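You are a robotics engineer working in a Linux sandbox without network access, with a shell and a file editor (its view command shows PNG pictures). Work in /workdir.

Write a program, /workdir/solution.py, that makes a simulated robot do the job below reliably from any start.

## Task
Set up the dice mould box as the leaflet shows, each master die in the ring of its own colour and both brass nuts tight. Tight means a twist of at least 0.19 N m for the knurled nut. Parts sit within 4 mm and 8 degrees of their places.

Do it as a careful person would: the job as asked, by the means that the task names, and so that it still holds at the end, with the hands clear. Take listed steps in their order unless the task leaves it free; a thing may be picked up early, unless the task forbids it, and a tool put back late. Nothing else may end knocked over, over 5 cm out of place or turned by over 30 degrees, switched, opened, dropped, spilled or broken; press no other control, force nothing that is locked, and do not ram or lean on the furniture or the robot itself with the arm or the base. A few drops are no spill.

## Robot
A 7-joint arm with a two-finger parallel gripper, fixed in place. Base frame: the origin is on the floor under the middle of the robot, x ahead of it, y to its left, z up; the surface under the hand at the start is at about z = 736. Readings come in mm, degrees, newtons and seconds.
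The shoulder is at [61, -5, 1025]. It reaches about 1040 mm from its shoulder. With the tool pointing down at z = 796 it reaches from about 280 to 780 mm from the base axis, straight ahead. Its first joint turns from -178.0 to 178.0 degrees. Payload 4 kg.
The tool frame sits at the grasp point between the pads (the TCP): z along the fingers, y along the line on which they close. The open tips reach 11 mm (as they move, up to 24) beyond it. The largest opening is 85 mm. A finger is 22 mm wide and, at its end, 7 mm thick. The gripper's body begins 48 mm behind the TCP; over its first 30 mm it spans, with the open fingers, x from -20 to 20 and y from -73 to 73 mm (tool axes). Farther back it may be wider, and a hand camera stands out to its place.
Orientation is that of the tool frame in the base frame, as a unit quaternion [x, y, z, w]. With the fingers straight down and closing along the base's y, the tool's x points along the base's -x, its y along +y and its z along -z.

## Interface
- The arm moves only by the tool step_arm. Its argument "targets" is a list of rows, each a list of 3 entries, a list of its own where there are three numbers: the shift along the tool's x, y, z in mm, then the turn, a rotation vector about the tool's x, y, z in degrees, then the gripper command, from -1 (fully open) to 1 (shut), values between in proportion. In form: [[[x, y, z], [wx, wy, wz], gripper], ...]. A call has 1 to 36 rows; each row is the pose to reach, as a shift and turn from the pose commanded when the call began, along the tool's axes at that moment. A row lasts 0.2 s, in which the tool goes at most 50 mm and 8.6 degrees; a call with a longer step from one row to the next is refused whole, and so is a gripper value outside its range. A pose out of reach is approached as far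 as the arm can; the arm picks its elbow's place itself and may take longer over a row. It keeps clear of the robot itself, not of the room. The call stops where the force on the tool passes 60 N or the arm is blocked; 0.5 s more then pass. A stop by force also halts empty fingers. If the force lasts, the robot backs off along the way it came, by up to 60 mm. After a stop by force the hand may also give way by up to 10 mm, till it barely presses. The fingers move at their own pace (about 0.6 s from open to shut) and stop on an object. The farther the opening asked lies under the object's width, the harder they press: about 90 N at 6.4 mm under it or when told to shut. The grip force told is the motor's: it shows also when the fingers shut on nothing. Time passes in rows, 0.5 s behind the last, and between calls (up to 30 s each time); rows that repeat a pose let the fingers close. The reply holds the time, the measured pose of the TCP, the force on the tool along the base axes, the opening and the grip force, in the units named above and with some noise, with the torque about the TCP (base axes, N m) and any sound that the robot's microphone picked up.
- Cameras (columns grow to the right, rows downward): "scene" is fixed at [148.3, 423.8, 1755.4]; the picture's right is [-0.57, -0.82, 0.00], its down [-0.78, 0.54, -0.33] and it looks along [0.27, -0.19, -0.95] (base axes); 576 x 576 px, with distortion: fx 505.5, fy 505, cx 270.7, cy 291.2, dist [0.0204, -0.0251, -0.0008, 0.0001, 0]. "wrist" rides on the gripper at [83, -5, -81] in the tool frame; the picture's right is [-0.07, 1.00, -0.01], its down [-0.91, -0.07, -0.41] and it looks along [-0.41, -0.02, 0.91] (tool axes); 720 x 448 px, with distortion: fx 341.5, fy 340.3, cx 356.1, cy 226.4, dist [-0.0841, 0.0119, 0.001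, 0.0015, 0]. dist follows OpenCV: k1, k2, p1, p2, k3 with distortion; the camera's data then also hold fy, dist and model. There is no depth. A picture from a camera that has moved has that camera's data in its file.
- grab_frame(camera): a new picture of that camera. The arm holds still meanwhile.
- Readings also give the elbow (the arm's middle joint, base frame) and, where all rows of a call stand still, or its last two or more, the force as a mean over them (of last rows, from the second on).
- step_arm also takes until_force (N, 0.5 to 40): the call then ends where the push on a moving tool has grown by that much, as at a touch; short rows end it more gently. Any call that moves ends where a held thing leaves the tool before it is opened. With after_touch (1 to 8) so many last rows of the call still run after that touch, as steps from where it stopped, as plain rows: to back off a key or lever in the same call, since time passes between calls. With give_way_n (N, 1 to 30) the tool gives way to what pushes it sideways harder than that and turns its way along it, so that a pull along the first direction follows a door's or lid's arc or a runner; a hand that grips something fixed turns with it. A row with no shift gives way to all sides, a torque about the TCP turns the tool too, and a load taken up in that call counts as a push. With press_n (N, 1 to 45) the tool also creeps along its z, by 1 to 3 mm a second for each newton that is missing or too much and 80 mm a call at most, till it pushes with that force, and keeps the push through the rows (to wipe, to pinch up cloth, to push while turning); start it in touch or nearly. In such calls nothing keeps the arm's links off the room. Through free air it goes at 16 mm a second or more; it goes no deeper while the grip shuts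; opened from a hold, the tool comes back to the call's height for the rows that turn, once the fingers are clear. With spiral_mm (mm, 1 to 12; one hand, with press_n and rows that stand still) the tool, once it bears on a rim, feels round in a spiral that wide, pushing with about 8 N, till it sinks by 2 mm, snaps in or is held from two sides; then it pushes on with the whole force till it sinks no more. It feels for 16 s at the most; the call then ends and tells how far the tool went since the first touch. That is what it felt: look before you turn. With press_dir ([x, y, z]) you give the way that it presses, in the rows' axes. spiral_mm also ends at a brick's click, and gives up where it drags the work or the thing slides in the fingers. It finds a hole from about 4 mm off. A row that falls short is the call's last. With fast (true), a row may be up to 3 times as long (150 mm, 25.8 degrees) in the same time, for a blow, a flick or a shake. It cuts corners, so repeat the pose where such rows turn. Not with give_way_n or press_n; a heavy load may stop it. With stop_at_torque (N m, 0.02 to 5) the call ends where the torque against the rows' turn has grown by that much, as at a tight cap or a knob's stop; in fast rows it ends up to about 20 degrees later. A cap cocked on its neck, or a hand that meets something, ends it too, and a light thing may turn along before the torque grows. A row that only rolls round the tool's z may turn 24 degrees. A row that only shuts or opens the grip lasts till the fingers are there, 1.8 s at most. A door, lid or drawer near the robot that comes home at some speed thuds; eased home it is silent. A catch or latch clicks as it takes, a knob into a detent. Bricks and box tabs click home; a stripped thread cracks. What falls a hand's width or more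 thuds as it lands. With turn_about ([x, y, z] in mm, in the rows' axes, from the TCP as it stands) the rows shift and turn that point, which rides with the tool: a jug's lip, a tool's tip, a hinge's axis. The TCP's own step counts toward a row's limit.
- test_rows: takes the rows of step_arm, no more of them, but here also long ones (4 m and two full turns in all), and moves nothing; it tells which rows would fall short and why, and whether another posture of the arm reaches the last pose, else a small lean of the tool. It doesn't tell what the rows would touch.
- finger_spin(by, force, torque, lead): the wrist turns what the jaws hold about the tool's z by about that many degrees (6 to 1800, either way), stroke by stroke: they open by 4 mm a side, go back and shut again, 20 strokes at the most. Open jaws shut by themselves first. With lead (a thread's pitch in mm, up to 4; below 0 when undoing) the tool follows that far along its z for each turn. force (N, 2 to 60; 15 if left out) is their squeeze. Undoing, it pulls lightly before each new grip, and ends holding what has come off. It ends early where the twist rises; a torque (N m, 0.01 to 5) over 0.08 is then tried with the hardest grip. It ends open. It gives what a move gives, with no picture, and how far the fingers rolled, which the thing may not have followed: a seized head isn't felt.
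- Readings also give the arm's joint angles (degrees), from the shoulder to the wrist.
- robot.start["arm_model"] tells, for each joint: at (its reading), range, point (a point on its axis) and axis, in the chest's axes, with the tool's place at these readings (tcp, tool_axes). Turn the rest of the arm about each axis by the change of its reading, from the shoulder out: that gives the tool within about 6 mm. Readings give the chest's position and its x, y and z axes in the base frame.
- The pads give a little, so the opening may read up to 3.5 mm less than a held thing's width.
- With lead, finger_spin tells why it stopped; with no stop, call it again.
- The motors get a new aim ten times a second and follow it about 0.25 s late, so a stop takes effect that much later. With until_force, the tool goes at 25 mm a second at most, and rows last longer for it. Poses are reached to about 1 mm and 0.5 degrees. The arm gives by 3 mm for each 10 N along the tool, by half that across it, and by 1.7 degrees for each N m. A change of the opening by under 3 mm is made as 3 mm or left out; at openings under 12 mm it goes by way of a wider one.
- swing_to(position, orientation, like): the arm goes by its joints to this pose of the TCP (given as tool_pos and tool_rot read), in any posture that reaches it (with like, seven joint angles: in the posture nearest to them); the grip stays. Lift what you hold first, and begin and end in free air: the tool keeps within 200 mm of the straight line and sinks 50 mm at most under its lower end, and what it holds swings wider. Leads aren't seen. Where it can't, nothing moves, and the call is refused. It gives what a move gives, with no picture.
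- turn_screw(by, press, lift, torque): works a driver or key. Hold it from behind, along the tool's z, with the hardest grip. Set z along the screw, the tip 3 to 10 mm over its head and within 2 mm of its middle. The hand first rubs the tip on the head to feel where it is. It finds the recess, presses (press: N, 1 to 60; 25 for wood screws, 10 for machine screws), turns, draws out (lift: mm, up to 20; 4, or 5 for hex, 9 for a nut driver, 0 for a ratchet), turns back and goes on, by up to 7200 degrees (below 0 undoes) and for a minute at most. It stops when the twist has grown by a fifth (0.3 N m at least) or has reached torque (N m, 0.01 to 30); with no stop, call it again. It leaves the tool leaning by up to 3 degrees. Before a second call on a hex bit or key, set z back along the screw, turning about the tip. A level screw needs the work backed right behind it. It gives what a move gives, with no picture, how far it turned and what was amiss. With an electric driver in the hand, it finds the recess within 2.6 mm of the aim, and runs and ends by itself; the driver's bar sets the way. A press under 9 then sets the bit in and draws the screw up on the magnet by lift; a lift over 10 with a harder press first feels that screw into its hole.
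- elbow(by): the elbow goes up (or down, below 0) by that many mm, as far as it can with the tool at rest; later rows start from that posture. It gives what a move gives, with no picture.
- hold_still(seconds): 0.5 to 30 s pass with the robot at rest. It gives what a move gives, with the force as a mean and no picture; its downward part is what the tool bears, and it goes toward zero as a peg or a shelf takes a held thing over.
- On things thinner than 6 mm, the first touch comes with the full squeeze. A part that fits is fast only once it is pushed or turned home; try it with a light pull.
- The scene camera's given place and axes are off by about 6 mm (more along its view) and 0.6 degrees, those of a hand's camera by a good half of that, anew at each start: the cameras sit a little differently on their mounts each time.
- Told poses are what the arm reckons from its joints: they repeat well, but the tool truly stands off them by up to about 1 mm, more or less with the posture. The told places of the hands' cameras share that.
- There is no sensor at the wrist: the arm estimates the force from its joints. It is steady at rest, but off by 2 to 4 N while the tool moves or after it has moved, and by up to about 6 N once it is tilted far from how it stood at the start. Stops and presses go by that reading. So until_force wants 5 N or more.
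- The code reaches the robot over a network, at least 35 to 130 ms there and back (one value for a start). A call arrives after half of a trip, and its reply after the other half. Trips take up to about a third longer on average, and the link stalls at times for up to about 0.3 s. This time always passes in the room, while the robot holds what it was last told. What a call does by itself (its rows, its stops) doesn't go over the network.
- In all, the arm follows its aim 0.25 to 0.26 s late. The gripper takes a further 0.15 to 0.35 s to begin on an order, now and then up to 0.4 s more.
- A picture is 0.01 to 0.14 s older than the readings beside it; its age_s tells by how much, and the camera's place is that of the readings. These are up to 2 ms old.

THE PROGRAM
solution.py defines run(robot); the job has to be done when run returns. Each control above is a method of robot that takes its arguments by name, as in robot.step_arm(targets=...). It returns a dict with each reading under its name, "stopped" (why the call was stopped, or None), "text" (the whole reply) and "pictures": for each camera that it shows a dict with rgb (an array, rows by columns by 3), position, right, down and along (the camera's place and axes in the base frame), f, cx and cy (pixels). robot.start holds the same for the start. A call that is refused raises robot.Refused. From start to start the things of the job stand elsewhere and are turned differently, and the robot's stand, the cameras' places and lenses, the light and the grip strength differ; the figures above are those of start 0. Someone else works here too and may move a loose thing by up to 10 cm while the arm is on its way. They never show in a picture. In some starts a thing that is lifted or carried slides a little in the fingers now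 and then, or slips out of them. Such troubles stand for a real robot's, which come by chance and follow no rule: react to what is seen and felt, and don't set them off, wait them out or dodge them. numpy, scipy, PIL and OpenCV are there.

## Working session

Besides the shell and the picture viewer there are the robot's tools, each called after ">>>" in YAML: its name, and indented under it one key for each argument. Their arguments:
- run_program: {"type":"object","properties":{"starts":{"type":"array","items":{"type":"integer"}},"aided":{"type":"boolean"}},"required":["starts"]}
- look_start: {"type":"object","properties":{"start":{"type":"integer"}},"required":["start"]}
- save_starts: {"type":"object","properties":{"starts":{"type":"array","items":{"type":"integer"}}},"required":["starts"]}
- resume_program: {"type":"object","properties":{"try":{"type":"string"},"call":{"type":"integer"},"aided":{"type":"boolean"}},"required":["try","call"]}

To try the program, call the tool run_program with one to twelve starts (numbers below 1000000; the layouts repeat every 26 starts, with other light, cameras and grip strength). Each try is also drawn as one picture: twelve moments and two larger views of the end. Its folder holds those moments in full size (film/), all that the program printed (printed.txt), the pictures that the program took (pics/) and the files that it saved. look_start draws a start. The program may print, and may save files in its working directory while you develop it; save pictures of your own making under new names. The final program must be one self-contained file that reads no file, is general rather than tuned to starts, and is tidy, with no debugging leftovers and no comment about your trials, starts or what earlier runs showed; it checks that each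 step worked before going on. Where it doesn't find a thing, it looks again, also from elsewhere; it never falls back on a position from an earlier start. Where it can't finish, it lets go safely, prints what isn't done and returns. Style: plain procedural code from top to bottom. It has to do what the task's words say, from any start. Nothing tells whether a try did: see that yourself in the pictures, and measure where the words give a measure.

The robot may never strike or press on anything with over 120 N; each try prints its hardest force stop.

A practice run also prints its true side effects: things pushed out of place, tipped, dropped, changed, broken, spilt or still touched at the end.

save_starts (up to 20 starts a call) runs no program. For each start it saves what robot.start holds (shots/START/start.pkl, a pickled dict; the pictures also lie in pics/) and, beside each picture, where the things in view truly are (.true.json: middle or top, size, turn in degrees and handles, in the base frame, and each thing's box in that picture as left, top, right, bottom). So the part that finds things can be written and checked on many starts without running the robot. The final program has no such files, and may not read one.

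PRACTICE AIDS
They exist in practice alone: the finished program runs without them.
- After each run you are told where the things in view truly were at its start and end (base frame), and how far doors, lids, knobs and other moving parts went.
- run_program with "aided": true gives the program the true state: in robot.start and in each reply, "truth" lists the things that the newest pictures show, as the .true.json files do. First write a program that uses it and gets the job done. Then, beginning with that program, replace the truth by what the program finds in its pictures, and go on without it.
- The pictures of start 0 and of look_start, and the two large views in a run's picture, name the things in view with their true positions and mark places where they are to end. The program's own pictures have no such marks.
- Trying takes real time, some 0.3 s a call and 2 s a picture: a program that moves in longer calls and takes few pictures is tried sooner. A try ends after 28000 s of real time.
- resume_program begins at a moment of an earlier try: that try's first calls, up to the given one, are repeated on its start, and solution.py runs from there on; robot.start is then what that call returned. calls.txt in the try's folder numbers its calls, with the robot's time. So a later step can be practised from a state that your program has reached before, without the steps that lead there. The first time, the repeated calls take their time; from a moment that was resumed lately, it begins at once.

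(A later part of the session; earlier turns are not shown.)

```bash
cd /workdir && cat src/d_find.py
```

```text
# ---------------------------------------------------------------- finding things

def look_round(robot, shift):
    """Pictures of the whole work area, along a near and a far arc."""
    views = []
    for side, reach, pitch in ((-36, 440, -8), (0, 440, -8), (36, 440, -8), (42, 720, 14), (14, 720, 14), (-14, 720, 14), (-42, 720, 14)):
        heading = bearing(kit["middle"]) + side + shift
        target = np.r_[(arm["shoulder"] + along(heading) * (reach + shift))[:2], kit["table"]]
        travel(robot, *viewpoint(target, 1.25 * arm["focal"], heading, pitch))
        views.append(snapshot(robot))
    return views


def look_at(robot, point, distance, side=0):
    """A picture of this point from as straight above as the arm allows."""
    for pitch in (0, 10, -10, 20, -20, 30, -30, 40):
        tool = viewpoint(point, distance * arm["focal"] / 350, bearing(point) + side, pitch)
        if posture(*tool) is not None:
            travel(robot, *tool)
            return snapshot(robot)
    raise Setback("it is out of the camera's reach")


def learn_light(views):
    """Balance the colours on the whitest things in view and note the mat's colour."""
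    colours = np.concatenate([view["rgb"][::3, ::3].reshape(-1, 3) for view in views])
    white = np.median(colours[colours.min(axis=1) >= np.quantile(colours.min(axis=1), 0.98)], axis=0)
    for values in [arm["balance"], colours] + [view["rgb"] for view in views]:
        values *= white.mean() / white
    hue, saturation, value = cv2.cvtColor(colours[None], cv2.COLOR_RGB2HSV)[0].T
    mat = (hue > 95) & (hue < 205) & (saturation > 0.12)
    kit.update(mat_hue=np.median(hue[mat]), mat_value=np.median(value[mat]), mat_rgb=np.median(colours[mat], axis=0),
               mat_tint=max(np.median(1 - colours[mat, 2] / colours[mat, 1]), 0.1))


def spot_parts(view, colours, ground, grain):
    """The round parts of these colours that stand out from the ground in a picture; lines under grain pixels are ignored."""
    eye, scale = camera_pose(view)[0], kit["scale"]
    clear = cv2.erode(view["open"], np.ones((5, 5), np.uint8), borderValue=0)
    parts = []
    for colour in colours:
        mask = (part_colour(view, colour) * view["open"] > 0.5).astype(np.uint8)
        mask = cv2.morphologyEx(mask, cv2.MORPH_OPEN, np.ones((grain, grain), np.uint8))
        mask = cv2.morphologyEx(mask, cv2.MORPH_CLOSE, np.ones((2 * grain - 1, 2 * grain - 1), np.uint8))
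        for contour in cv2.findContours(mask, cv2.RETR_EXTERNAL, cv2.CHAIN_APPROX_NONE)[0]:
            if len(contour) < 10 or not clear[contour[:, 0, 1], contour[:, 0, 0]].all():
                continue
            blob = cv2.fillConvexPoly(np.zeros_like(mask), cv2.convexHull(contour), 1)
            points = unproject(view, np.argwhere(blob)[:, ::-1], kit["table"] + HEIGHTS[colour] * scale * 0.45)
            middle = points.mean(axis=0)
            sight = (middle - eye) / np.linalg.norm(middle - eye)
            _, width, length = 4 * np.sqrt(abs(np.linalg.eigvalsh(np.cov(np.cross(points, sight).T)))) / scale
            kind = LOOKALIKES[int(width > 24.5)] if colour in LOOKALIKES else colour
            usual = WIDTHS[shape_of(kind)]
            border = cv2.dilate(blob, np.ones((13, 13), np.uint8)) > cv2.dilate(blob, np.ones((5, 5), np.uint8))
            apart = ground[border].mean()
            if 0.65 * usual < width < 1.35 * usual and length < usual + HEIGHTS[kind] and apart > 0.55 and \
                    200 < np.linalg.norm((middle - arm["shoulder"])[:2]) < 1000:
                parts.append(dict(kind=kind, pose=pose_from(np.r_[middle[:2], kit["table"]], np.eye(3)), examined=False,
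                                  fitness=apart - abs(width / usual - 1) - sight[2]))
    return parts


def middle_of(part):
    points = body(part["kind"], part["pose"])
    return (points.min(axis=0) + points.max(axis=0)) / 2


def distinct(parts, known):
    """The best sightings among these parts that are apart from each other and from the known ones."""
    kept = []
    for part in sorted(parts, key=lambda part: -part["fitness"]):
        if all(np.linalg.norm((part["pose"][:3] - middle_of(other))[:2]) > 18 for other in known + kept if other["kind"] != "frame"):
            kept.append(part)
    return kept


def note_parts(views):
    """Add the round parts that these pictures show on the mat and that are not known yet."""
    kit["loose"] += distinct([part for view in views for part in spot_parts(view, DICE + ("cone",), mat_colour(view), 3)], kit["loose"])


def spot_flat(view, kind):
    """The largest patch of a wall's or the frame's colour in a picture, as a list of at most one part."""
    mask = (flat_colour(view, kind) * cv2.erode(view["open"], np.ones((5, 5), np.uint8)) > 0.5).astype(np.uint8)
    _, labels, stats, _ = cv2.connectedComponentsWithStats(mask)
    areas = np.r_[40, stats[1:, cv2.CC_STAT_AREA]]
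    if areas.argmax() == 0:
        return []
    middle = unproject(view, np.argwhere(labels == areas.argmax())[:, ::-1], kit["table"] + 30).mean(axis=0)
    return [dict(kind=kind, pose=pose_from(middle, LEVEL), examined=False, fitness=areas.max())]


def strays(views, kind):
    """If a part is missing, the things that look like it, also on or beside the plate, the rack, the frame or other parts."""
    loose, fitted = ([part for part in kit[state] if part["kind"] in lookalikes(kind)] for state in ("loose", "fitted"))
    if len(loose + fitted) >= sum(COUNTS[shape_of(other)] for other in lookalikes(kind)):
        return []
    things = [placed(pose, box_corners((*-half, (kit["table"] - pose[2]) / pose[6]), (*half, 0))) for pose, half, _ in slabs()]
    things += [body(part["kind"], part["pose"]) for part in kit["loose"]]
    parts = []
    for view in (without_like(view, kind) for view in views):
        ground = np.maximum(mat_colour(view), 1 - 0.7 * masked(view, things)["open"])
        parts += spot_parts(view, [kind], ground, 6) if is_round(kind) else spot_flat(view, kind)
    return distinct(parts, loose)[:4]


def note_mat(views):
    """Note the places that are well inside the mat and within easy reach, and those that are off it."""
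    grid, mat = top_view(views, mat_colour, np.r_[kit["middle"][:2], kit["table"]], 600, 10)
    mat = cv2.morphologyEx((mat > 0).astype(np.uint8), cv2.MORPH_CLOSE, np.ones((7, 7), np.uint8))
    reach = np.linalg.norm((grid - arm["shoulder"])[..., :2], axis=2)
    kit["mat"] = grid[(cv2.erode(mat, np.ones((13, 13), np.uint8)) > 0) & (reach > 400) & (reach < 670)]
    kit["off_mat"] = grid[mat == 0]


def calibrate(views, rough):
    """Fit the plate and the camera's mount to pictures from several sides; None if they disagree."""
    marks = np.c_[SOCKETS, np.zeros(len(SOCKETS))]
    seen = [project(view, placed(search([view], ring_colour, ring_pattern, 85, rough[:3], 20, 1, rough[5] + np.arange(-2, 3),
                                        rough[6] + np.arange(-0.06, 0.07, 0.015))[0], marks)) for view in views]

    def misses(values):
        arm["mount_error"] = np.r_[values[5:], 0, 0, 0]
        points = placed(np.r_[values[:3], 0, 0, values[3:5]], marks)
        return np.concatenate([(project(view, points) - pixels).ravel() for view, pixels in zip(views, seen)] + [values[5:] / 3])

    values = least_squares(misses, np.r_[rough[[0, 1, 2, 5, 6]], 0, 0, 0], loss="soft_l1").x
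    right, down, sight = arm["camera_axes"].T
    pads = [dict(view, position=arm["camera"], right=right, down=down, along=sight, open=np.ones_like(view["open"]),
                 anchor=np.r_[np.zeros(6), 1]) for view in views]
    pose, share = fit(views + pads, lambda view: -view["rgb"][..., 1] if "anchor" in view else greyness(view),
                      lambda view, pose: pad_edges() if "anchor" in view else plate_edges(view, pose),
                      np.r_[values[:3], 0, 0, values[3:5]], [5, 5, 5, 0.1, 0.1, 2, 0.03], (6, 4, 2.5, 2), True)
    return pose if share > 0.7 else None


def find_plate(robot, views):
    """Locate the plate, and on it the camera's mount, the kit's scale and the table's height."""
    rough, _ = search(views, plate_colour, plate_pattern, 170, kit["middle"] + UP * PLATE_THICKNESS, 550, 3,
                      range(0, 180, 4), (0.94, 1.0))
    close = [look_at(robot, rough[:3], 290)]
    scales = np.arange(0.85, 1.12, 0.025)
    rough, _ = search(close, plate_colour, plate_pattern, 170, rough[:3], 120, 2.5, rough[5] + np.arange(-30, 31, 2), scales)
    rough, _ = search(close, ring_colour, ring_pattern, 85, rough[:3], 7, 1, rough[5] + np.r_[-3:4, 177:184], scales)
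    for side, pitch, distance in ((-140, -10, 190), (-80, -4, 210), (-30, -28, 200), (60, 6, 230), (130, -24, 210)):
        tool = viewpoint(rough[:3], distance * arm["focal"] / 330, bearing(rough) + side, pitch)
        if posture(*tool) is not None:
            travel(robot, raised(*tool, kit["table"] + CLEAR_HEIGHT - 20), tool[1])
            close.append(snapshot(robot))
    pose = calibrate(close, rough) if len(close) > 2 else None
    if pose is None:
        arm["mount_error"] = np.zeros(6)
        raise Setback("the plate was not found")
    kit.update(plate=pose, scale=pose[6], table=pose[2] - PLATE_THICKNESS * pose[6], rings=ring_colours(close, pose))
    kit["middle"][2] = kit["table"]
    arm["mount_doubt"] = 1.0


def ring_colours(views, pose):
    """The colour of the ring round each socket."""
    rings = np.array([placed(pose, circle_edges(socket, 13.4)[:, :3]) for socket in SOCKETS])
    colours = np.median(np.hstack([sample(view["rgb"], project(view, rings)) for view in views]), axis=1)
    hues = cv2.cvtColor(colours[None], cv2.COLOR_RGB2HSV)[0, :, :1]
    _, order = linear_sum_assignment(wrap(hues - [np.mean(HUES[colour][:2]) for colour in DICE]) ** 2)
    return [DICE[index] for index in order]


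def find_walls(robot, views):
    """Locate the rack by the tops of the walls in its slots."""
    scale = kit["scale"]
    rough, _ = search(views, rack_colour, rack_pattern, 170, kit["middle"] + UP * RACK_THICKNESS * scale, 550, 3, range(0, 180, 4), [scale])
    view = look_at(robot, rough[:3], 330)
    tops, _ = search([view], wall_colour, wall_top_pattern, 130, placed(rough, UP * (WALL_HEIGHT - SLOT_DEPTH)), 50, 1.5,
                     rough[5] + np.add.outer(range(0, 360, 90), np.arange(-9, 10, 1.5)).ravel(), [scale])
    tops, share = fit([view], coolness, wall_top_edges, tops, [3, 3, 0.3, 0, 0, 2, 0], (9, 6, 4, 2))
    say('# rack', tops, share)
    if share > 0.5:
        kit["rack"] = np.r_[placed(tops, UP * (SLOT_DEPTH - WALL_HEIGHT)), tops[3:]]
        kit["loose"] += [dict(kind=kind, pose=np.r_[placed(tops, [0, slot, -WALL_HEIGHT / 2]), tops[3:]], fitness=1, examined=True)
                         for kind, slot in SLOTS]


def find_frame(robot, views):
    scale = kit["scale"]
    pose, _ = search(views, frame_colour, frame_pattern, 170, kit["middle"] + UP * FRAME_THICKNESS * scale, 550, 3, range(0, 180, 4), [scale])
    view = look_at(robot, pose[:3], 330)
    pose, _ = search([view], frame_colour, frame_pattern, 160, pose[:3], 130, 3, range(0, 180, 3), [scale])
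    pose, _ = search([view], frame_colour, frame_pattern, 160, pose[:3], 8, 1, pose[5] + np.arange(-3, 4), [scale])
    pose, share = fit([view], warmth, frame_edges, pose, [3, 3, 0.3, 0, 0, 2, 0], (6, 3, 2))
    say('# frame', pose, share)
    if share > 0.5:
        kit["loose"].append(dict(kind="frame", pose=pose, fitness=1, examined=True))


def survey(robot):
    """Look over the whole table, from another side each time, for whatever is not known yet; returns the pictures."""
    views = look_round(robot, (0, 13, -13, 26, -26)[kit["surveys"] % 5])
    kit["surveys"] += 1
    if "plate" not in kit:
        learn_light(views)
        find_plate(robot, views)
        note_mat(views)
        note_parts(views)
        for part in kit["loose"]:
            part["examined"] = part["kind"] not in LOOKALIKES
    else:
        note_parts(views)
    if "rack" not in kit:
        find_walls(robot, views)
    if all(part["kind"] != "frame" for part in kit["loose"] + kit["fitted"]):
        find_frame(robot, views)
    return views


def without_parts(view, parts):
    """The view without these parts and what the hand holds."""
    things = [(part["kind"], pose_of(part)) for part in parts]
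    things += [(arm["held"]["part"]["kind"], held_pose())] if arm["held"] else []
    return masked(view, [placed(pose, piece) for kind, pose in things for piece in pieces(kind)])


def without_like(view, kind):
    """The view without the known parts that could be taken for one of this kind."""
    if kind in WALLS:
        return without_parts(view, [part for part in kit["loose"] + kit["fitted"] if part["kind"] in WALLS])
    return without_parts(view, [part for part in kit["fitted"] if part["kind"] in lookalikes(kind)])


def track_plate(view, guess):
    """Correct the plate's pose by a picture; False if it is not about where it was expected."""
    pose, share = fit([without_parts(view, kit["fitted"])], greyness, plate_edges, guess, [3, 3, 0.3, 0, 0, 1, 0], (7, 4, 2))
    say('# plate', (pose - guess)[[0, 1, 2, 5]], round(share, 2))
    if share > 0.5:
        kit["plate"][[0, 1, 5]] = pose[[0, 1, 5]]
    return share > 0.5


def find_plate_again(robot):
    """Find the plate after it has been moved, by the frame if that covers it."""
    covered = any(part["kind"] == "frame" for part in kit["fitted"])
    colour, pattern, height = (frame_colour, frame_pattern, FRAME_HEIGHT) if covered else (plate_colour, plate_pattern, 0)
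    pose = on_plate([0, 0, height, 0])
    for side in (0, 60, -60):
        view = look_at(robot, pose[:3], 400, side)
        views = [without_parts(view, [])]
        pose, _ = search(views, colour, pattern, 160, pose[:3], 140, 2.5, kit["plate"][5] + np.arange(-60, 61, 3), [kit["scale"]])
        pose, _ = search(views, colour, pattern, 160, pose[:3], 8, 1, pose[5] + np.arange(-3, 4), [kit["scale"]])
        if track_plate(view, np.r_[pose[:2], kit["plate"][2:5], pose[5:]]):
            return
    raise Setback("the plate was not found again")


def slabs():
    """The flat things on the table, as the pose of the top face, its half sizes and those of its window."""
    found = [(kit["plate"], PLATE, (0, 0))] + ([(kit["rack"], RACK, (0, 0))] if "rack" in kit else [])
    found += [(part["pose"], FRAME, WINDOW) for part in kit["loose"] if part["kind"] == "frame"]
    return found + [(on_plate(part["place"]), FRAME, WINDOW) for part in kit["fitted"] if part["kind"] == "frame"]


def floor_at(point):
    """The height of the flat surface under a point."""
    heights = [kit["table"]]
    for pose, outer, inner in slabs():
        x, y, _ = (point[:3] - pose[:3]) @ axes_of(pose) / pose[6]
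        heights += [pose[2]] if within(x, y, outer) > within(x, y, inner) else []
    return max(heights)


def match_silhouette(views, kind, poses, radius):
    """Of these poses, each slid by up to radius, the one whose silhouette agrees best, and that agreement."""
    cell, rim = 0.7, 70
    centre = body(kind, poses[0]).mean(axis=0)
    plans = [top_view([view], lambda view: part_colour(view, kind), centre, (int(radius / cell) + rim) * cell, cell) for view in views]
    best = (None, -1.0)
    for pose in poses:
        scores = 0
        for view, (grid, picture) in zip(views, plans):
            eye = camera_pose(view)[0]
            inside = np.zeros((2 * rim + 1, 2 * rim + 1), np.float32)
            for piece, weight in zip(pieces(kind), (1.0, 0.4)):
                rays = placed(pose, piece) - eye
                shadow = eye + rays * (centre[2] - eye[2]) / rays[:, 2:] - centre
                cv2.fillConvexPoly(inside, cv2.convexHull((shadow[:, :2] / cell + rim).round().astype(np.int32)), weight)
            template = np.where(inside > 0, inside, -cv2.dilate(inside, np.ones((11, 11), np.uint8)))
            scores = scores + cv2.matchTemplate(picture, template / abs(template).sum() / len(views), cv2.TM_CCORR)
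        _, score, _, (column, row) = cv2.minMaxLoc(scores)
        if score > best[1]:
            best = np.r_[pose[:3] + grid[row + rim, column + rim] - centre, pose[3:]], score
    return best


def contrast(view, kind, pose, backdrop):
    """A picture in which this part is light and the backdrop dark, whether they are lit or shaded."""
    if kind == "cone":
        return -view["rgb"][..., 1]
    tints = (view["rgb"] + 3) / (view["rgb"] + 3).sum(axis=2, keepdims=True)
    inner = placed(pose, pieces(kind)[0] * [0.6, 0.6, 1])
    weights = np.median(sample(tints, project(view, inner)[None])[0], axis=0) - backdrop / backdrop.sum()
    return tints @ (100 * weights / (weights @ weights + 1e-4)).astype(np.float32)


def locate(views, kind, guess, radius):
    """The exact pose of a round part that lies within radius of a guess; None if it does not."""
    rough, agreement = match_silhouette(views, kind, [guess], radius)
    backdrop = kit["mat_rgb"] if floor_at(rough) == kit["table"] else np.ones(3)
    leeway = 8 if abs(axes_of(rough)[2, 2]) < 0.95 else 0
    pose, share = fit(views, lambda view: contrast(view, kind, rough, backdrop),
                      lambda view, pose: round_edges(view, pose, kind), rough, [2, 2, 0.3 + leeway / 8, 0, leeway, leeway, 0], (6, 3, 2))
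    say('# locate', kind, pose[:6], 'moved', (pose - guess)[:2], 'fit', (pose - rough)[:2], 'agree %.2f share %.2f' % (agreement, share))
    return pose if agreement > (0.35 if share > 0.5 else 0.55) else None


def resting_poses(kind, middle):
    """The poses in which a round part may have come to rest about this point."""
    floors = {floor_at(middle + offset) for offset in block((-20, -20, 0), (20, 20, 0), (10, 10, 1))}
    pitches = [0, 58, 90, 180] if kind == "nut" else [0, 90]
    if floors != {kit["table"]}:
        pitches += [30, 70, 110, 135, 160]
    if kit["plate"][2] in floors:
        floors.add(kit["plate"][2] - SEAT_DEPTHS["die"] * kit["scale"])
    poses = []
    for pitch in pitches:
        for yaw in range(0, 360, 15) if pitch % 180 else [0]:
            attitude = [0, pitch, yaw, kit["scale"]]
            points = body(kind, np.r_[0, 0, 0, attitude])
            low, high = points.min(axis=0), points.max(axis=0)
            poses += [np.r_[(middle - (low + high) / 2)[:2], floor - low[2], attitude] for floor in floors]
    return poses


def settled(kind, pose):
    """The pose set squarely on the surface beneath it, if it is nearly so."""
    axes = axes_of(pose)
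    nearest = abs(axes[2]).argmax()
    slant = np.degrees(np.cross(axes[:, nearest] * np.sign(axes[2, nearest]), UP))
    square = pose_from(pose[:3], turn(slant) @ axes)
    gap = body(kind, square)[:, 2].min() - floor_at(pose)
    square[2] -= gap
    return square if np.linalg.norm(slant) < 2 and abs(gap) < 3.5 else pose


def match_face(views, pattern, middle, heights, slopes, cell):
    """The pose near middle, at one of these heights above the table and of these slopes, at which a pattern agrees best."""
    def best(centre, radius, slopes, yaws):
        return max((search(views, lambda view: view["share"], pattern, 145, np.r_[centre[:2], kit["table"] + height * kit["scale"]],
                           radius, cell, yaws, [kit["scale"]], slope) for height in heights for slope in slopes), key=lambda match: match[1])
    pose, _ = best(middle, 90, [LEVEL], np.arange(0, 180, 1.5 * cell))
    return best(pose, 30, slopes, pose[5] + cell * np.arange(-4, 5))


def match_flat(views, kind, middle):
    """The pose of a wall or of the frame near middle, however it stands, lies or leans; None if it is not there."""
    slopes = [LEVEL] + [turn(along(side) * angle) for angle in (14, 30, 50) for side in range(0, 360, 45 if angle < 20 else 30)]
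    views = [dict(view, share=flat_colour(view, kind)) for view in views]
    if kind == "frame":
        rough, agreement = match_face(views, frame_pattern, middle, range(8, 96, 12), slopes, 4)
        pose, share = fit(views, warmth, frame_edges, rough, [8, 8, 8, 8, 8, 4, 0], (16, 12, 8, 5, 3, 2))
    else:
        matches = []
        for attitude, lifts, leans, cell in ((LEVEL, range(0, 25, 4), [LEVEL], 2), (turn([0, 90, 0]), [0], [LEVEL], 2),
                                             (turn([90, 0, 0]), range(0, 73, 12), slopes, 4)):
            half = abs(attitude @ WALLS[kind])
            face, agreement = match_face(views, face_pattern(half[:2]), middle, 2 * half[2] + np.array(lifts), leans, cell)
            matches.append((pose_from(placed(face, -UP * half[2]), axes_of(face) @ attitude), agreement))
        say('# faces', np.array([match[1] for match in matches]))
        rough, agreement = max(matches, key=lambda match: match[1])
        leeway = 0 if abs(axes_of(rough)[2, 1]) < 0.1 else 8
        pose, share = fit(views, coolness, lambda view, pose: wall_edges(kind, rough), rough, [8, 8, 8, leeway, 8, 4, 0], (12, 8, 5, 3, 2))
    say('# flat', kind, pose[:6], 'agree %.2f share %.2f' % (agreement, share))
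    return settled(kind, pose) if agreement > 0.35 and share > 0.4 else None


def forget(part):
    kit["loose"] = [other for other in kit["loose"] if other is not part]


def match_round(views, kinds, middle):
    """Which of these kinds of round part lies near middle, and its pose; None for the pose if none does."""
    matches = {kind: match_silhouette(views, kind, resting_poses(kind, middle), 22) for kind in kinds}
    say('# examine', {kind: round(match[1], 2) for kind, match in matches.items()})
    kind = max(kinds, key=lambda kind: matches[kind][1])
    return kind, locate(views, kind, matches[kind][0], 2)


def examine(robot, part):
    """Find out from several sides what a part is and how it stands or lies; forget it if it is not there."""
    forget(part)
    kind, middle = part["kind"], middle_of(part)
    set_jaws(robot, 85)
    views = []
    for side, pitch in ((-50, 25), (0, 0), (50, 25), (25, 35), (-25, 35), (0, 15), (0, -25), (-110, 20), (110, 20), (70, 0)):
        position, axes = viewpoint(middle, 260 if is_round(kind) else 330, bearing(middle) + side, pitch)
        position = raised(position, axes, clear_level() - 10)
        if len(views) < 3 and posture(position, axes) is not None:
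            travel(robot, position, axes)
            views.append(without_like(snapshot(robot), kind))
    if views:
        kind, pose = match_round(views, lookalikes(kind), middle) if is_round(kind) else (kind, match_flat(views, kind, middle))
        if pose is not None:
            part.update(kind=kind, pose=pose, examined=True)
            kit["loose"].append(part)
```

```bash
cd /workdir && cat src/e_plan.py src/z_run.py src/g_nuts.py
```

```text
# ---------------------------------------------------------------- choosing a grip

def obstacles(but=None):
    """Points on everything that stands on the table, but one part."""
    clouds = [placed(kit["plate"], block((*-PLATE, 0), (*PLATE, 0)))]
    clouds += [placed(kit["plate"], block((x - 2.5, -2.5, 0), (x + 2.5, 2.5, STUD_HEIGHT), (5, 5, 5))) for x, _ in STUDS]
    clouds += [placed(kit["rack"], block((*-RACK, 0), (*RACK, 0)))] if "rack" in kit else []
    clouds += [body(part["kind"], pose_of(part)) for part in kit["loose"] + kit["fitted"] if part is not but]
    return np.vstack(clouds)


def gap_between(boxes, points):
    return np.linalg.norm(np.maximum(np.maximum(boxes[:, 0] - points[:, None], points[:, None] - boxes[:, 1]), 0), axis=2).min(initial=np.inf)


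def awkwardness(position, axes, opening, points):
    """How near the open hand comes to the table or these points, and how far its wrist is turned; infinite if it won't do."""
    if posture(position, axes) is None:
        return np.inf
    boxes = hand_boxes(opening)
    bottoms = position[2] + (boxes * axes[2]).min(axis=1).sum(axis=1)
    near = points[points[:, 2] > bottoms.min() - 0.5] - position
    gap = min(gap_between(boxes, near[np.linalg.norm(near, axis=1) < 220] @ axes), bottoms[4:].min() - kit["table"])
    return np.inf if gap < 1 else max(8 - gap, 0) ** 2 / 2 + abs(wrap(heading_of(axes) - bearing(position))) / 60


def pad_place(line, axes, width, limits):
    """The place between the finger tips at which the pads cover most of a line, and that cover (0 to 1).

    Each limit is a direction and the least height along it that the pads have to keep.
    """
    offsets = block((-12, 0, -12), (12, 0, 12), (1, 1, 0.5))
    tips = line.mean(axis=0) + offsets @ axes.T
    local = (np.linspace(*line, 15) - line.mean(axis=0)) @ axes - offsets[:, None]
    cover = np.clip(np.minimum(11 - abs(local[..., 0]), -local[..., 2]), 0, 3).mean(axis=1) / 3 - 0.003 * abs(offsets[:, 0])
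    for normal, least in limits:
        cover[tips @ normal - abs(normal @ axes) @ [11, width / 2 + 8, 0] < least] = 0
    return tips[cover.argmax()], cover.max()


def way(closing, upward, line, width, cost=0.0, righting=1.0):
    """A way to take a part: the jaws close in one direction on a line in it, and then tilt till another direction points up."""
    ahead = np.cross(UP, closing) / np.linalg.norm(closing[:2])
    axes = np.c_[ahead, closing, np.cross(ahead, closing)]
    return dict(axes=axes, lean=righting * azimuth(-(upward @ axes)[::-2]), line=line, width=width * kit["scale"], cost=cost)


def crosswise(part, righting=1.0):
    """The ways to take a round part by its sides and to right it."""
    shape, pose = shape_of(part["kind"]), part["pose"]
    axis, line = axes_of(pose)[:, 2], placed(pose, HANDLES[shape][0])
    if abs(axis[2]) > 0.95:
        return [way(along(heading - 90), UP if axis[2] > 0 else -along(heading), line, WIDTHS[shape], 0, righting)
                for heading in bearing(pose) + np.arange(-150, 151, 15)]
    return [way(along(heading - 90), axis, line + shift * along(heading), WIDTHS[shape], abs(shift) / 2, righting)
            for heading in azimuth(axis) + np.array([0, 180]) for shift in (0, -3, 3, -6, 6)]


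def lengthwise(part):
    """The ways to take a round part that lies on its side by its two ends."""
    axis, height = axes_of(part["pose"])[:, 2], HEIGHTS[part["kind"]]
    return [way(along(heading - 90), UP, placed(part["pose"], [0 * UP, height * UP]) + shift * along(heading), height, abs(shift) / 2)
            for heading in azimuth(axis) + np.array([90, -90]) for shift in (0, -3, 3, -6, 6) if abs(axis[2]) < 0.4]


def by_faces(part):
    """The ways to take a wall by its faces, or the frame by a lug, and to right it."""
    kind, pose = part["kind"], part["pose"]
    _, across, upward = axes_of(pose).T
    flips = (1,) if kind == "frame" or upright(pose) else (1, -1)
    return [way(side * across, flip * upward, placed(pose, np.multiply(handle, [1, 1, flip])), WIDTHS[kind], abs(handle[0][0]) / 10)
            for side, flip, handle in product((1, -1), flips, HANDLES[kind]) if abs(across[2]) < 0.8]


def by_edges(part, axis):
    """The ways to take a wall by its long edges and to turn one of its axes upward."""
    pose, (length, thickness, height) = part["pose"], WALLS[part["kind"]]
    axes = axes_of(pose).T
    return [way(side * axes[2], flip * axes[axis], placed(pose, [(x, -thickness, 0), (x, thickness, 0)]), 2 * height, abs(x) / 6)
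            for side, flip, x in product((1, -1), (1, -1), np.linspace(-1, 1, 7) * (length - 12)) if abs(axes[2, 2]) < 0.8]


def grips(part, ways, tilts, pad_height, points):
    """The grips on a part that keep the hand clear of it and of these points, best first."""
    pose, cloud = part["pose"], body(part["kind"], part["pose"])
    floor = max(cloud[:, 2].min(), floor_at(middle_of(part))) + (1.6 if is_round(part["kind"]) else 0.4)
    found = []
    for choice, tilt in product(ways, tilts):
        last_tilt, width = tilt - choice["lean"], choice["width"]
        if not -40 < last_tilt < 72:
            continue
        axes = choice["axes"] @ turn([0, tilt, 0])
        upward = axes @ hand(0, last_tilt)[2]
        underside = (cloud @ upward).min()
        tips, cover = pad_place(choice["line"], axes, width, [(UP, floor), (upward, underside + pad_height)])
        position = tips - tip_reach(width) * axes[:, 2]
        cost = choice["cost"] + abs(tilt) / 8 + 1 / max(cover, 1e-3)
        if cost > 60 or gap_between(hand_boxes(width)[6:], (cloud - position) @ axes) < 4:
            continue
        extra, opening = min((max(awkwardness(position - back * axes[:, 2], axes, width + slack, points) for back in (0, 50)) + penalty,
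                              width + slack) for slack, penalty in ((11, 0), (6, 12)))
        if cost + extra < 60:
            found.append(dict(cost=cost + extra, position=position, axes=axes, width=width, opening=opening, last_tilt=last_tilt,
                              hold=axes.T @ axes_of(pose), rise=pose[:3] @ upward - underside))
    return sorted(found, key=lambda grip: grip["cost"])


def plan(part, ways, tilts, pad_height, goals):
    """The best way to take a part and to bring it to one of the goals; None if there is none.

    A goal is the point that the part is to rest on and the heading of the hand there.
    """
    points = obstacles(part)
    best = dict(cost=np.inf)
    for grip in grips(part, ways, tilts, pad_height, points)[:24]:
        origin = (part["pose"][:3] - grip["position"]) @ grip["axes"]
        for point, heading in goals if grip["cost"] + 2 < best["cost"] else []:
            axes = hand(heading, grip["last_tilt"])
            cost = grip["cost"] + awkwardness(point + UP * grip["rise"] - axes @ origin, axes, grip["width"] + 7, points)
            if cost < best["cost"] - 0.01:
                best = dict(grip, cost=cost, point=point, heading=heading)
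    say('# plan', part["kind"], *[np.round(v, 1) for k, v in best.items() if k in ('cost', 'opening', 'last_tilt', 'point', 'heading')], ht(best['axes']) if 'axes' in best else '')
    return best if "point" in best else None


def free_spots(part):
    """Clear patches of the mat near a part."""
    size = np.linalg.norm(body(part["kind"], part["pose"]) - middle_of(part), axis=1).max()
    room = cKDTree(np.vstack([obstacles(part), kit["off_mat"]])[:, :2]).query(kit["mat"][:, :2])[0]
    merit = np.minimum(room, size + 60) - 0.08 * np.linalg.norm(kit["mat"] - part["pose"][:3], axis=1)
    merit -= abs(np.linalg.norm((kit["mat"] - arm["shoulder"])[:, :2], axis=1) - 490) * size / 400
    spots = []
    for _ in range(4):
        spots.append(kit["mat"][merit.argmax()])
        merit[np.linalg.norm(kit["mat"] - spots[-1], axis=1) < 50] = -np.inf
    return spots


def moves_for(part):
    """The moves that bring a part nearer to standing upright, as penalty, ways to take it and sides on which to set it down.

    A part that lies may first have to be laid across the arm. A wall that lies flat is then stood on end, to be taken by its faces.
    """
    any_side, across = (0, -30, 30, -65, 65, -95, 95, -120, 120, -150, 150), (-90, 90)
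    if is_round(part["kind"]):
        moves = [(0, crosswise(part), any_side), (6, crosswise(part, 0.88), any_side), (14, crosswise(part, 0), across),
                 (20, lengthwise(part), (0,))]
    else:
        moves = [(0, by_faces(part), any_side[3:])]
    if part["kind"] in WALLS:
        moves += [(10, by_edges(part, 0), any_side)] if part["pose"][2] < kit["table"] + 4 else []
        moves += [(40, by_edges(part, 1), across)]
    return moves[:1] if upright(part["pose"]) else moves


def plan_rearranging(part):
    """The best of a part's moves to a free spot, or None."""
    spots = free_spots(part)
    pad_height = PAD_HEIGHTS["frame"] * kit["scale"] if part["kind"] == "frame" else 2.0 * is_round(part["kind"])
    best, least = None, np.inf
    for penalty, ways, sides in moves_for(part):
        goals = [(spot, bearing(spot) + side) for spot in spots for side in sides]
        grip = penalty + 3 < least and plan(part, ways, range(-35, 71, 5), pad_height, goals)
        if grip and grip["cost"] + penalty < least:
            best, least = grip, grip["cost"] + penalty
    return best


def plan_dragging(part):
    """Where the shut fingers can bear on top of a part, and the shift that takes it farthest into the open."""
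    cloud, middle, points = body(part["kind"], part["pose"]), middle_of(part), obstacles(part)
    above = cloud[np.argsort(np.linalg.norm((cloud - middle)[:, :2], axis=1))[:len(cloud) // (2 if is_round(part["kind"]) else 40)]]
    position = np.r_[above[:, :2].mean(axis=0), above[:, 2].max() + tip_reach(0)]
    others = cKDTree(np.vstack([points[points[:, 2] > cloud[:, 2].min() + 1, :2], arm["shoulder"][:2]]))
    best, least = None, np.inf
    for shift in (DRAG * along(heading) for heading in range(0, 360, 20)):
        room = np.array([others.query((cloud + shift * share)[:, :2])[0] for share in (0.3, 0.6, 1)])
        crowding = 200 * np.exp(-room / 6).mean() ** 0.5 + np.linalg.norm(kit["mat"] - middle - shift, axis=1).min() / 10
        for axes in (hand(bearing(middle) + side) for side in range(-90, 90, 30)) if crowding < least else []:
            cost = crowding + max(awkwardness(position + shift * share, axes, 0, points) for share in (0, 1))
            if cost < least:
                best, least = (position, axes, shift), cost
    if not best:
        raise Setback("there is no room for the fingers")
    return best


# ---------------------------------------------------------------- the job

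def fitting(places):
    return [(f"fitting the {kind} die" if kind in DICE else f"fitting a {kind}", fit_part, kind, place) for kind, place in places]


def steps():
    """The leaflet's steps in their order, as name, action and arguments.

    The dice and cones are checked, and put right if need be, till the frame covers them. The nuts are drawn
    down in turn, since a nut that is tightened alone lifts the frame's other end.
    """
    inside = fitting([(colour, [*SOCKETS[kit["rings"].index(colour)], -SEAT_DEPTHS["die"], 0]) for colour in DICE] +
                     [("cone", [*hole, -SEAT_DEPTHS["cone"], 0]) for hole in CONE_HOLES])
    middle = WALL_HEIGHT / 2 - SEAT_DEPTHS["long wall"]
    to_do = list(inside)
    for item in fitting([("long wall", [0, side * GROOVE[1], middle, 0]) for side in (1, -1)] +
                        [("short wall", [side * GROOVE[0], 0, middle, 90]) for side in (1, -1)] + [("frame", [0, 0, FRAME_HEIGHT, 0])]):
        to_do += [("checking the dice and cones", review)] + inside + [item]
    first, second = (dict(stud=stud, turned=0.0) for stud in STUDS)
    return to_do + fitting([("nut", [*stud, STUD_HEIGHT - SEAT_DEPTHS["nut"], 0]) for stud in STUDS]) + [
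        ("running the first nut down", work_nut, first, 0.0),
        ("running the second nut down", work_nut, second, 0.7 * TIGHT, 100.0),
        ("tightening the first nut", work_nut, first, TIGHT),
        ("tightening the second nut", work_nut, second, TIGHT)]


def run(robot):
    learn_arm(robot.start)
    scene = robot.start["pictures"]["scene"]
    middle = scene["position"] + np.array(scene["along"]) * (ROUGH_TABLE - scene["position"][2]) / scene["along"][2]
    kit.clear()
    kit.update(table=ROUGH_TABLE, middle=middle, scale=1.0, tallest=0.0, off_mat=np.zeros((0, 3)),
               loose=[], fitted=[], doubtful=[], surveys=0, reviewed=False)
    if not persist(robot, "finding the kit", survey):
        print("Nothing is done: the mould plate was not found.")
        return
    say('# kit', kit['plate'], arm['mount_error'], kit['rings'], *['\n#  %s %s %.2f' % (p['kind'], p['pose'][:2], p['fitness']) for p in kit['loose']])
    to_do = steps()
    while to_do and persist(robot, *to_do[0]):
        to_do.pop(0)
    persist(robot, "clearing the hand", look_at, kit["plate"][:3], 330)
    if to_do:
        print("Not done: " + ", ".join(dict.fromkeys(item[0] for item in to_do if not is_fitted(item[-1]))))
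    else:
        print("The mould box is set up and both nuts are tight.")


# ---------------------------------------------------------------- the nuts

def reach_nut(robot, stud, turned):
    """Put the open fingers round the nut on a stud, with the wrist wound back for a full stroke."""
    height = STUD_HEIGHT - SEAT_DEPTHS["nut"] + PAD_HEIGHTS["nut"] - turned / 360
    place = [*stud, max(height, FRAME_HEIGHT + PAD_HEIGHTS["nut"]), 0]
    width = WIDTHS["nut"] * kit["scale"]
    if not track_plate(look_at(robot, on_plate([*1.1 * stud, 0, 0])[:3], 300), kit["plate"]):
        find_plate_again(robot)
    position = on_plate(place)[:3] + UP * tip_reach(width)
    set_jaws(robot, width + 11)
    travel(robot, position + UP * 25, hand(bearing(position) + STROKE / 2))
    if not glide(robot, position, pace=4, until_force=9):
        raise Setback("the fingers met something on their way to the nut")


def grip_nut(robot):
    if abs(set_jaws(robot, 0) - WIDTHS["nut"] * kit["scale"]) > 4:
        raise Setback("the nut is not between the fingers")


def open_round_nut(robot):
    set_jaws(robot, WIDTHS["nut"] * kit["scale"] + 9)


def stroke_left():
    position, axes = arm["aim"]
    return wrap(azimuth(axes[:, 0]) - bearing(position)) + STROKE / 2


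def wind_back(robot):
    """Take a new grip for a full stroke, with the pads well above the frame."""
    lowest = on_plate([0, 0, FRAME_HEIGHT + PAD_HEIGHTS["nut"], 0])[2] + tip_reach(WIDTHS["nut"])
    open_round_nut(robot)
    roll(robot, stroke_left() - STROKE, min(arm["aim"][0][2] - lowest, 0))
    grip_nut(robot)


def bear_down(robot):
    """Lean on the nut as hard as the grip allows, so that the plate does not turn along."""
    roll(robot, 0, min(arm["reading"]["grip_force"] / 2.2, 18))


def ease_off(robot):
    glide(robot, np.r_[arm["aim"][0][:2], tool_pose()[0][2]])


def run_down(robot, nut, angle):
    """Spin a nut that is still clear of the frame till it has been turned by this angle in all."""
    while nut["turned"] < angle - 5:
        if stroke_left() < 30:
            wind_back(robot)
        stroke = min(stroke_left(), angle - nut["turned"])
        before = stroke_left()
        free = roll(robot, stroke, stroke / 360, stop_at_torque=0.35)
        nut["turned"] += before - stroke_left()
        if not free:
            return


def bears_twist(robot, twist):
    """Turn on in small steps for as long as the nut resists; True once the noisy readings show it to bear well over this twist."""
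    twists = []
    while stroke_left() > 0 and (len(twists) < 4 or np.mean(twists[-3:]) > 0.12):
        roll(robot, 2.0)
        twists.append(arm["reading"]["torque"][2])
        if any(sum(twists[-count:]) / count > margin * twist for count, margin in ((1, 3.7), (3, 2.4), (8, 1.85), (14, 1.65))):
            say('# twists OK', twists)
            return True
    say('# twists', twists)
    return False


def tighten(robot, nut, twist):
    """Turn a nut slowly till it bears this twist."""
    tight = False
    while not tight:
        if nut["turned"] > 3600:
            raise Setback("the nut does not come tight")
        if stroke_left() < 50:
            wind_back(robot)
        before = stroke_left()
        bear_down(robot)
        if not roll(robot, before - 35, before / 360, pace=8, stop_at_torque=0.28):
            bear_down(robot)
            tight = bears_twist(robot, twist)
        ease_off(robot)
        nut["turned"] += before - stroke_left()
    say('# NOTE turned', nut["turned"], (tool_pose()[0][2] - tip_reach(arm["reading"]["gripper_width"]) - kit["plate"][2]) / kit["scale"])


def work_nut(robot, nut, twist, ease=0.0):
    """Run a nut down till it is just clear of the frame; if asked, tighten it to a twist and ease it again by an angle."""
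    reach_nut(robot, nut["stud"], nut["turned"])
    grip_nut(robot)
    run_down(robot, nut, ((STUD_HEIGHT - FRAME_HEIGHT) * kit["scale"] - SEAT_DEPTHS["nut"] - 1.3) * 360)
    if twist:
        tighten(robot, nut, twist)
    if ease:
        if stroke_left() > STROKE - ease:
            open_round_nut(robot)
            roll(robot, ease)
            grip_nut(robot)
        bear_down(robot)
        roll(robot, -ease, pace=8)
        ease_off(robot)
    open_round_nut(robot)
    snapshot(robot)  #DBG
    lift(robot, 55)
```

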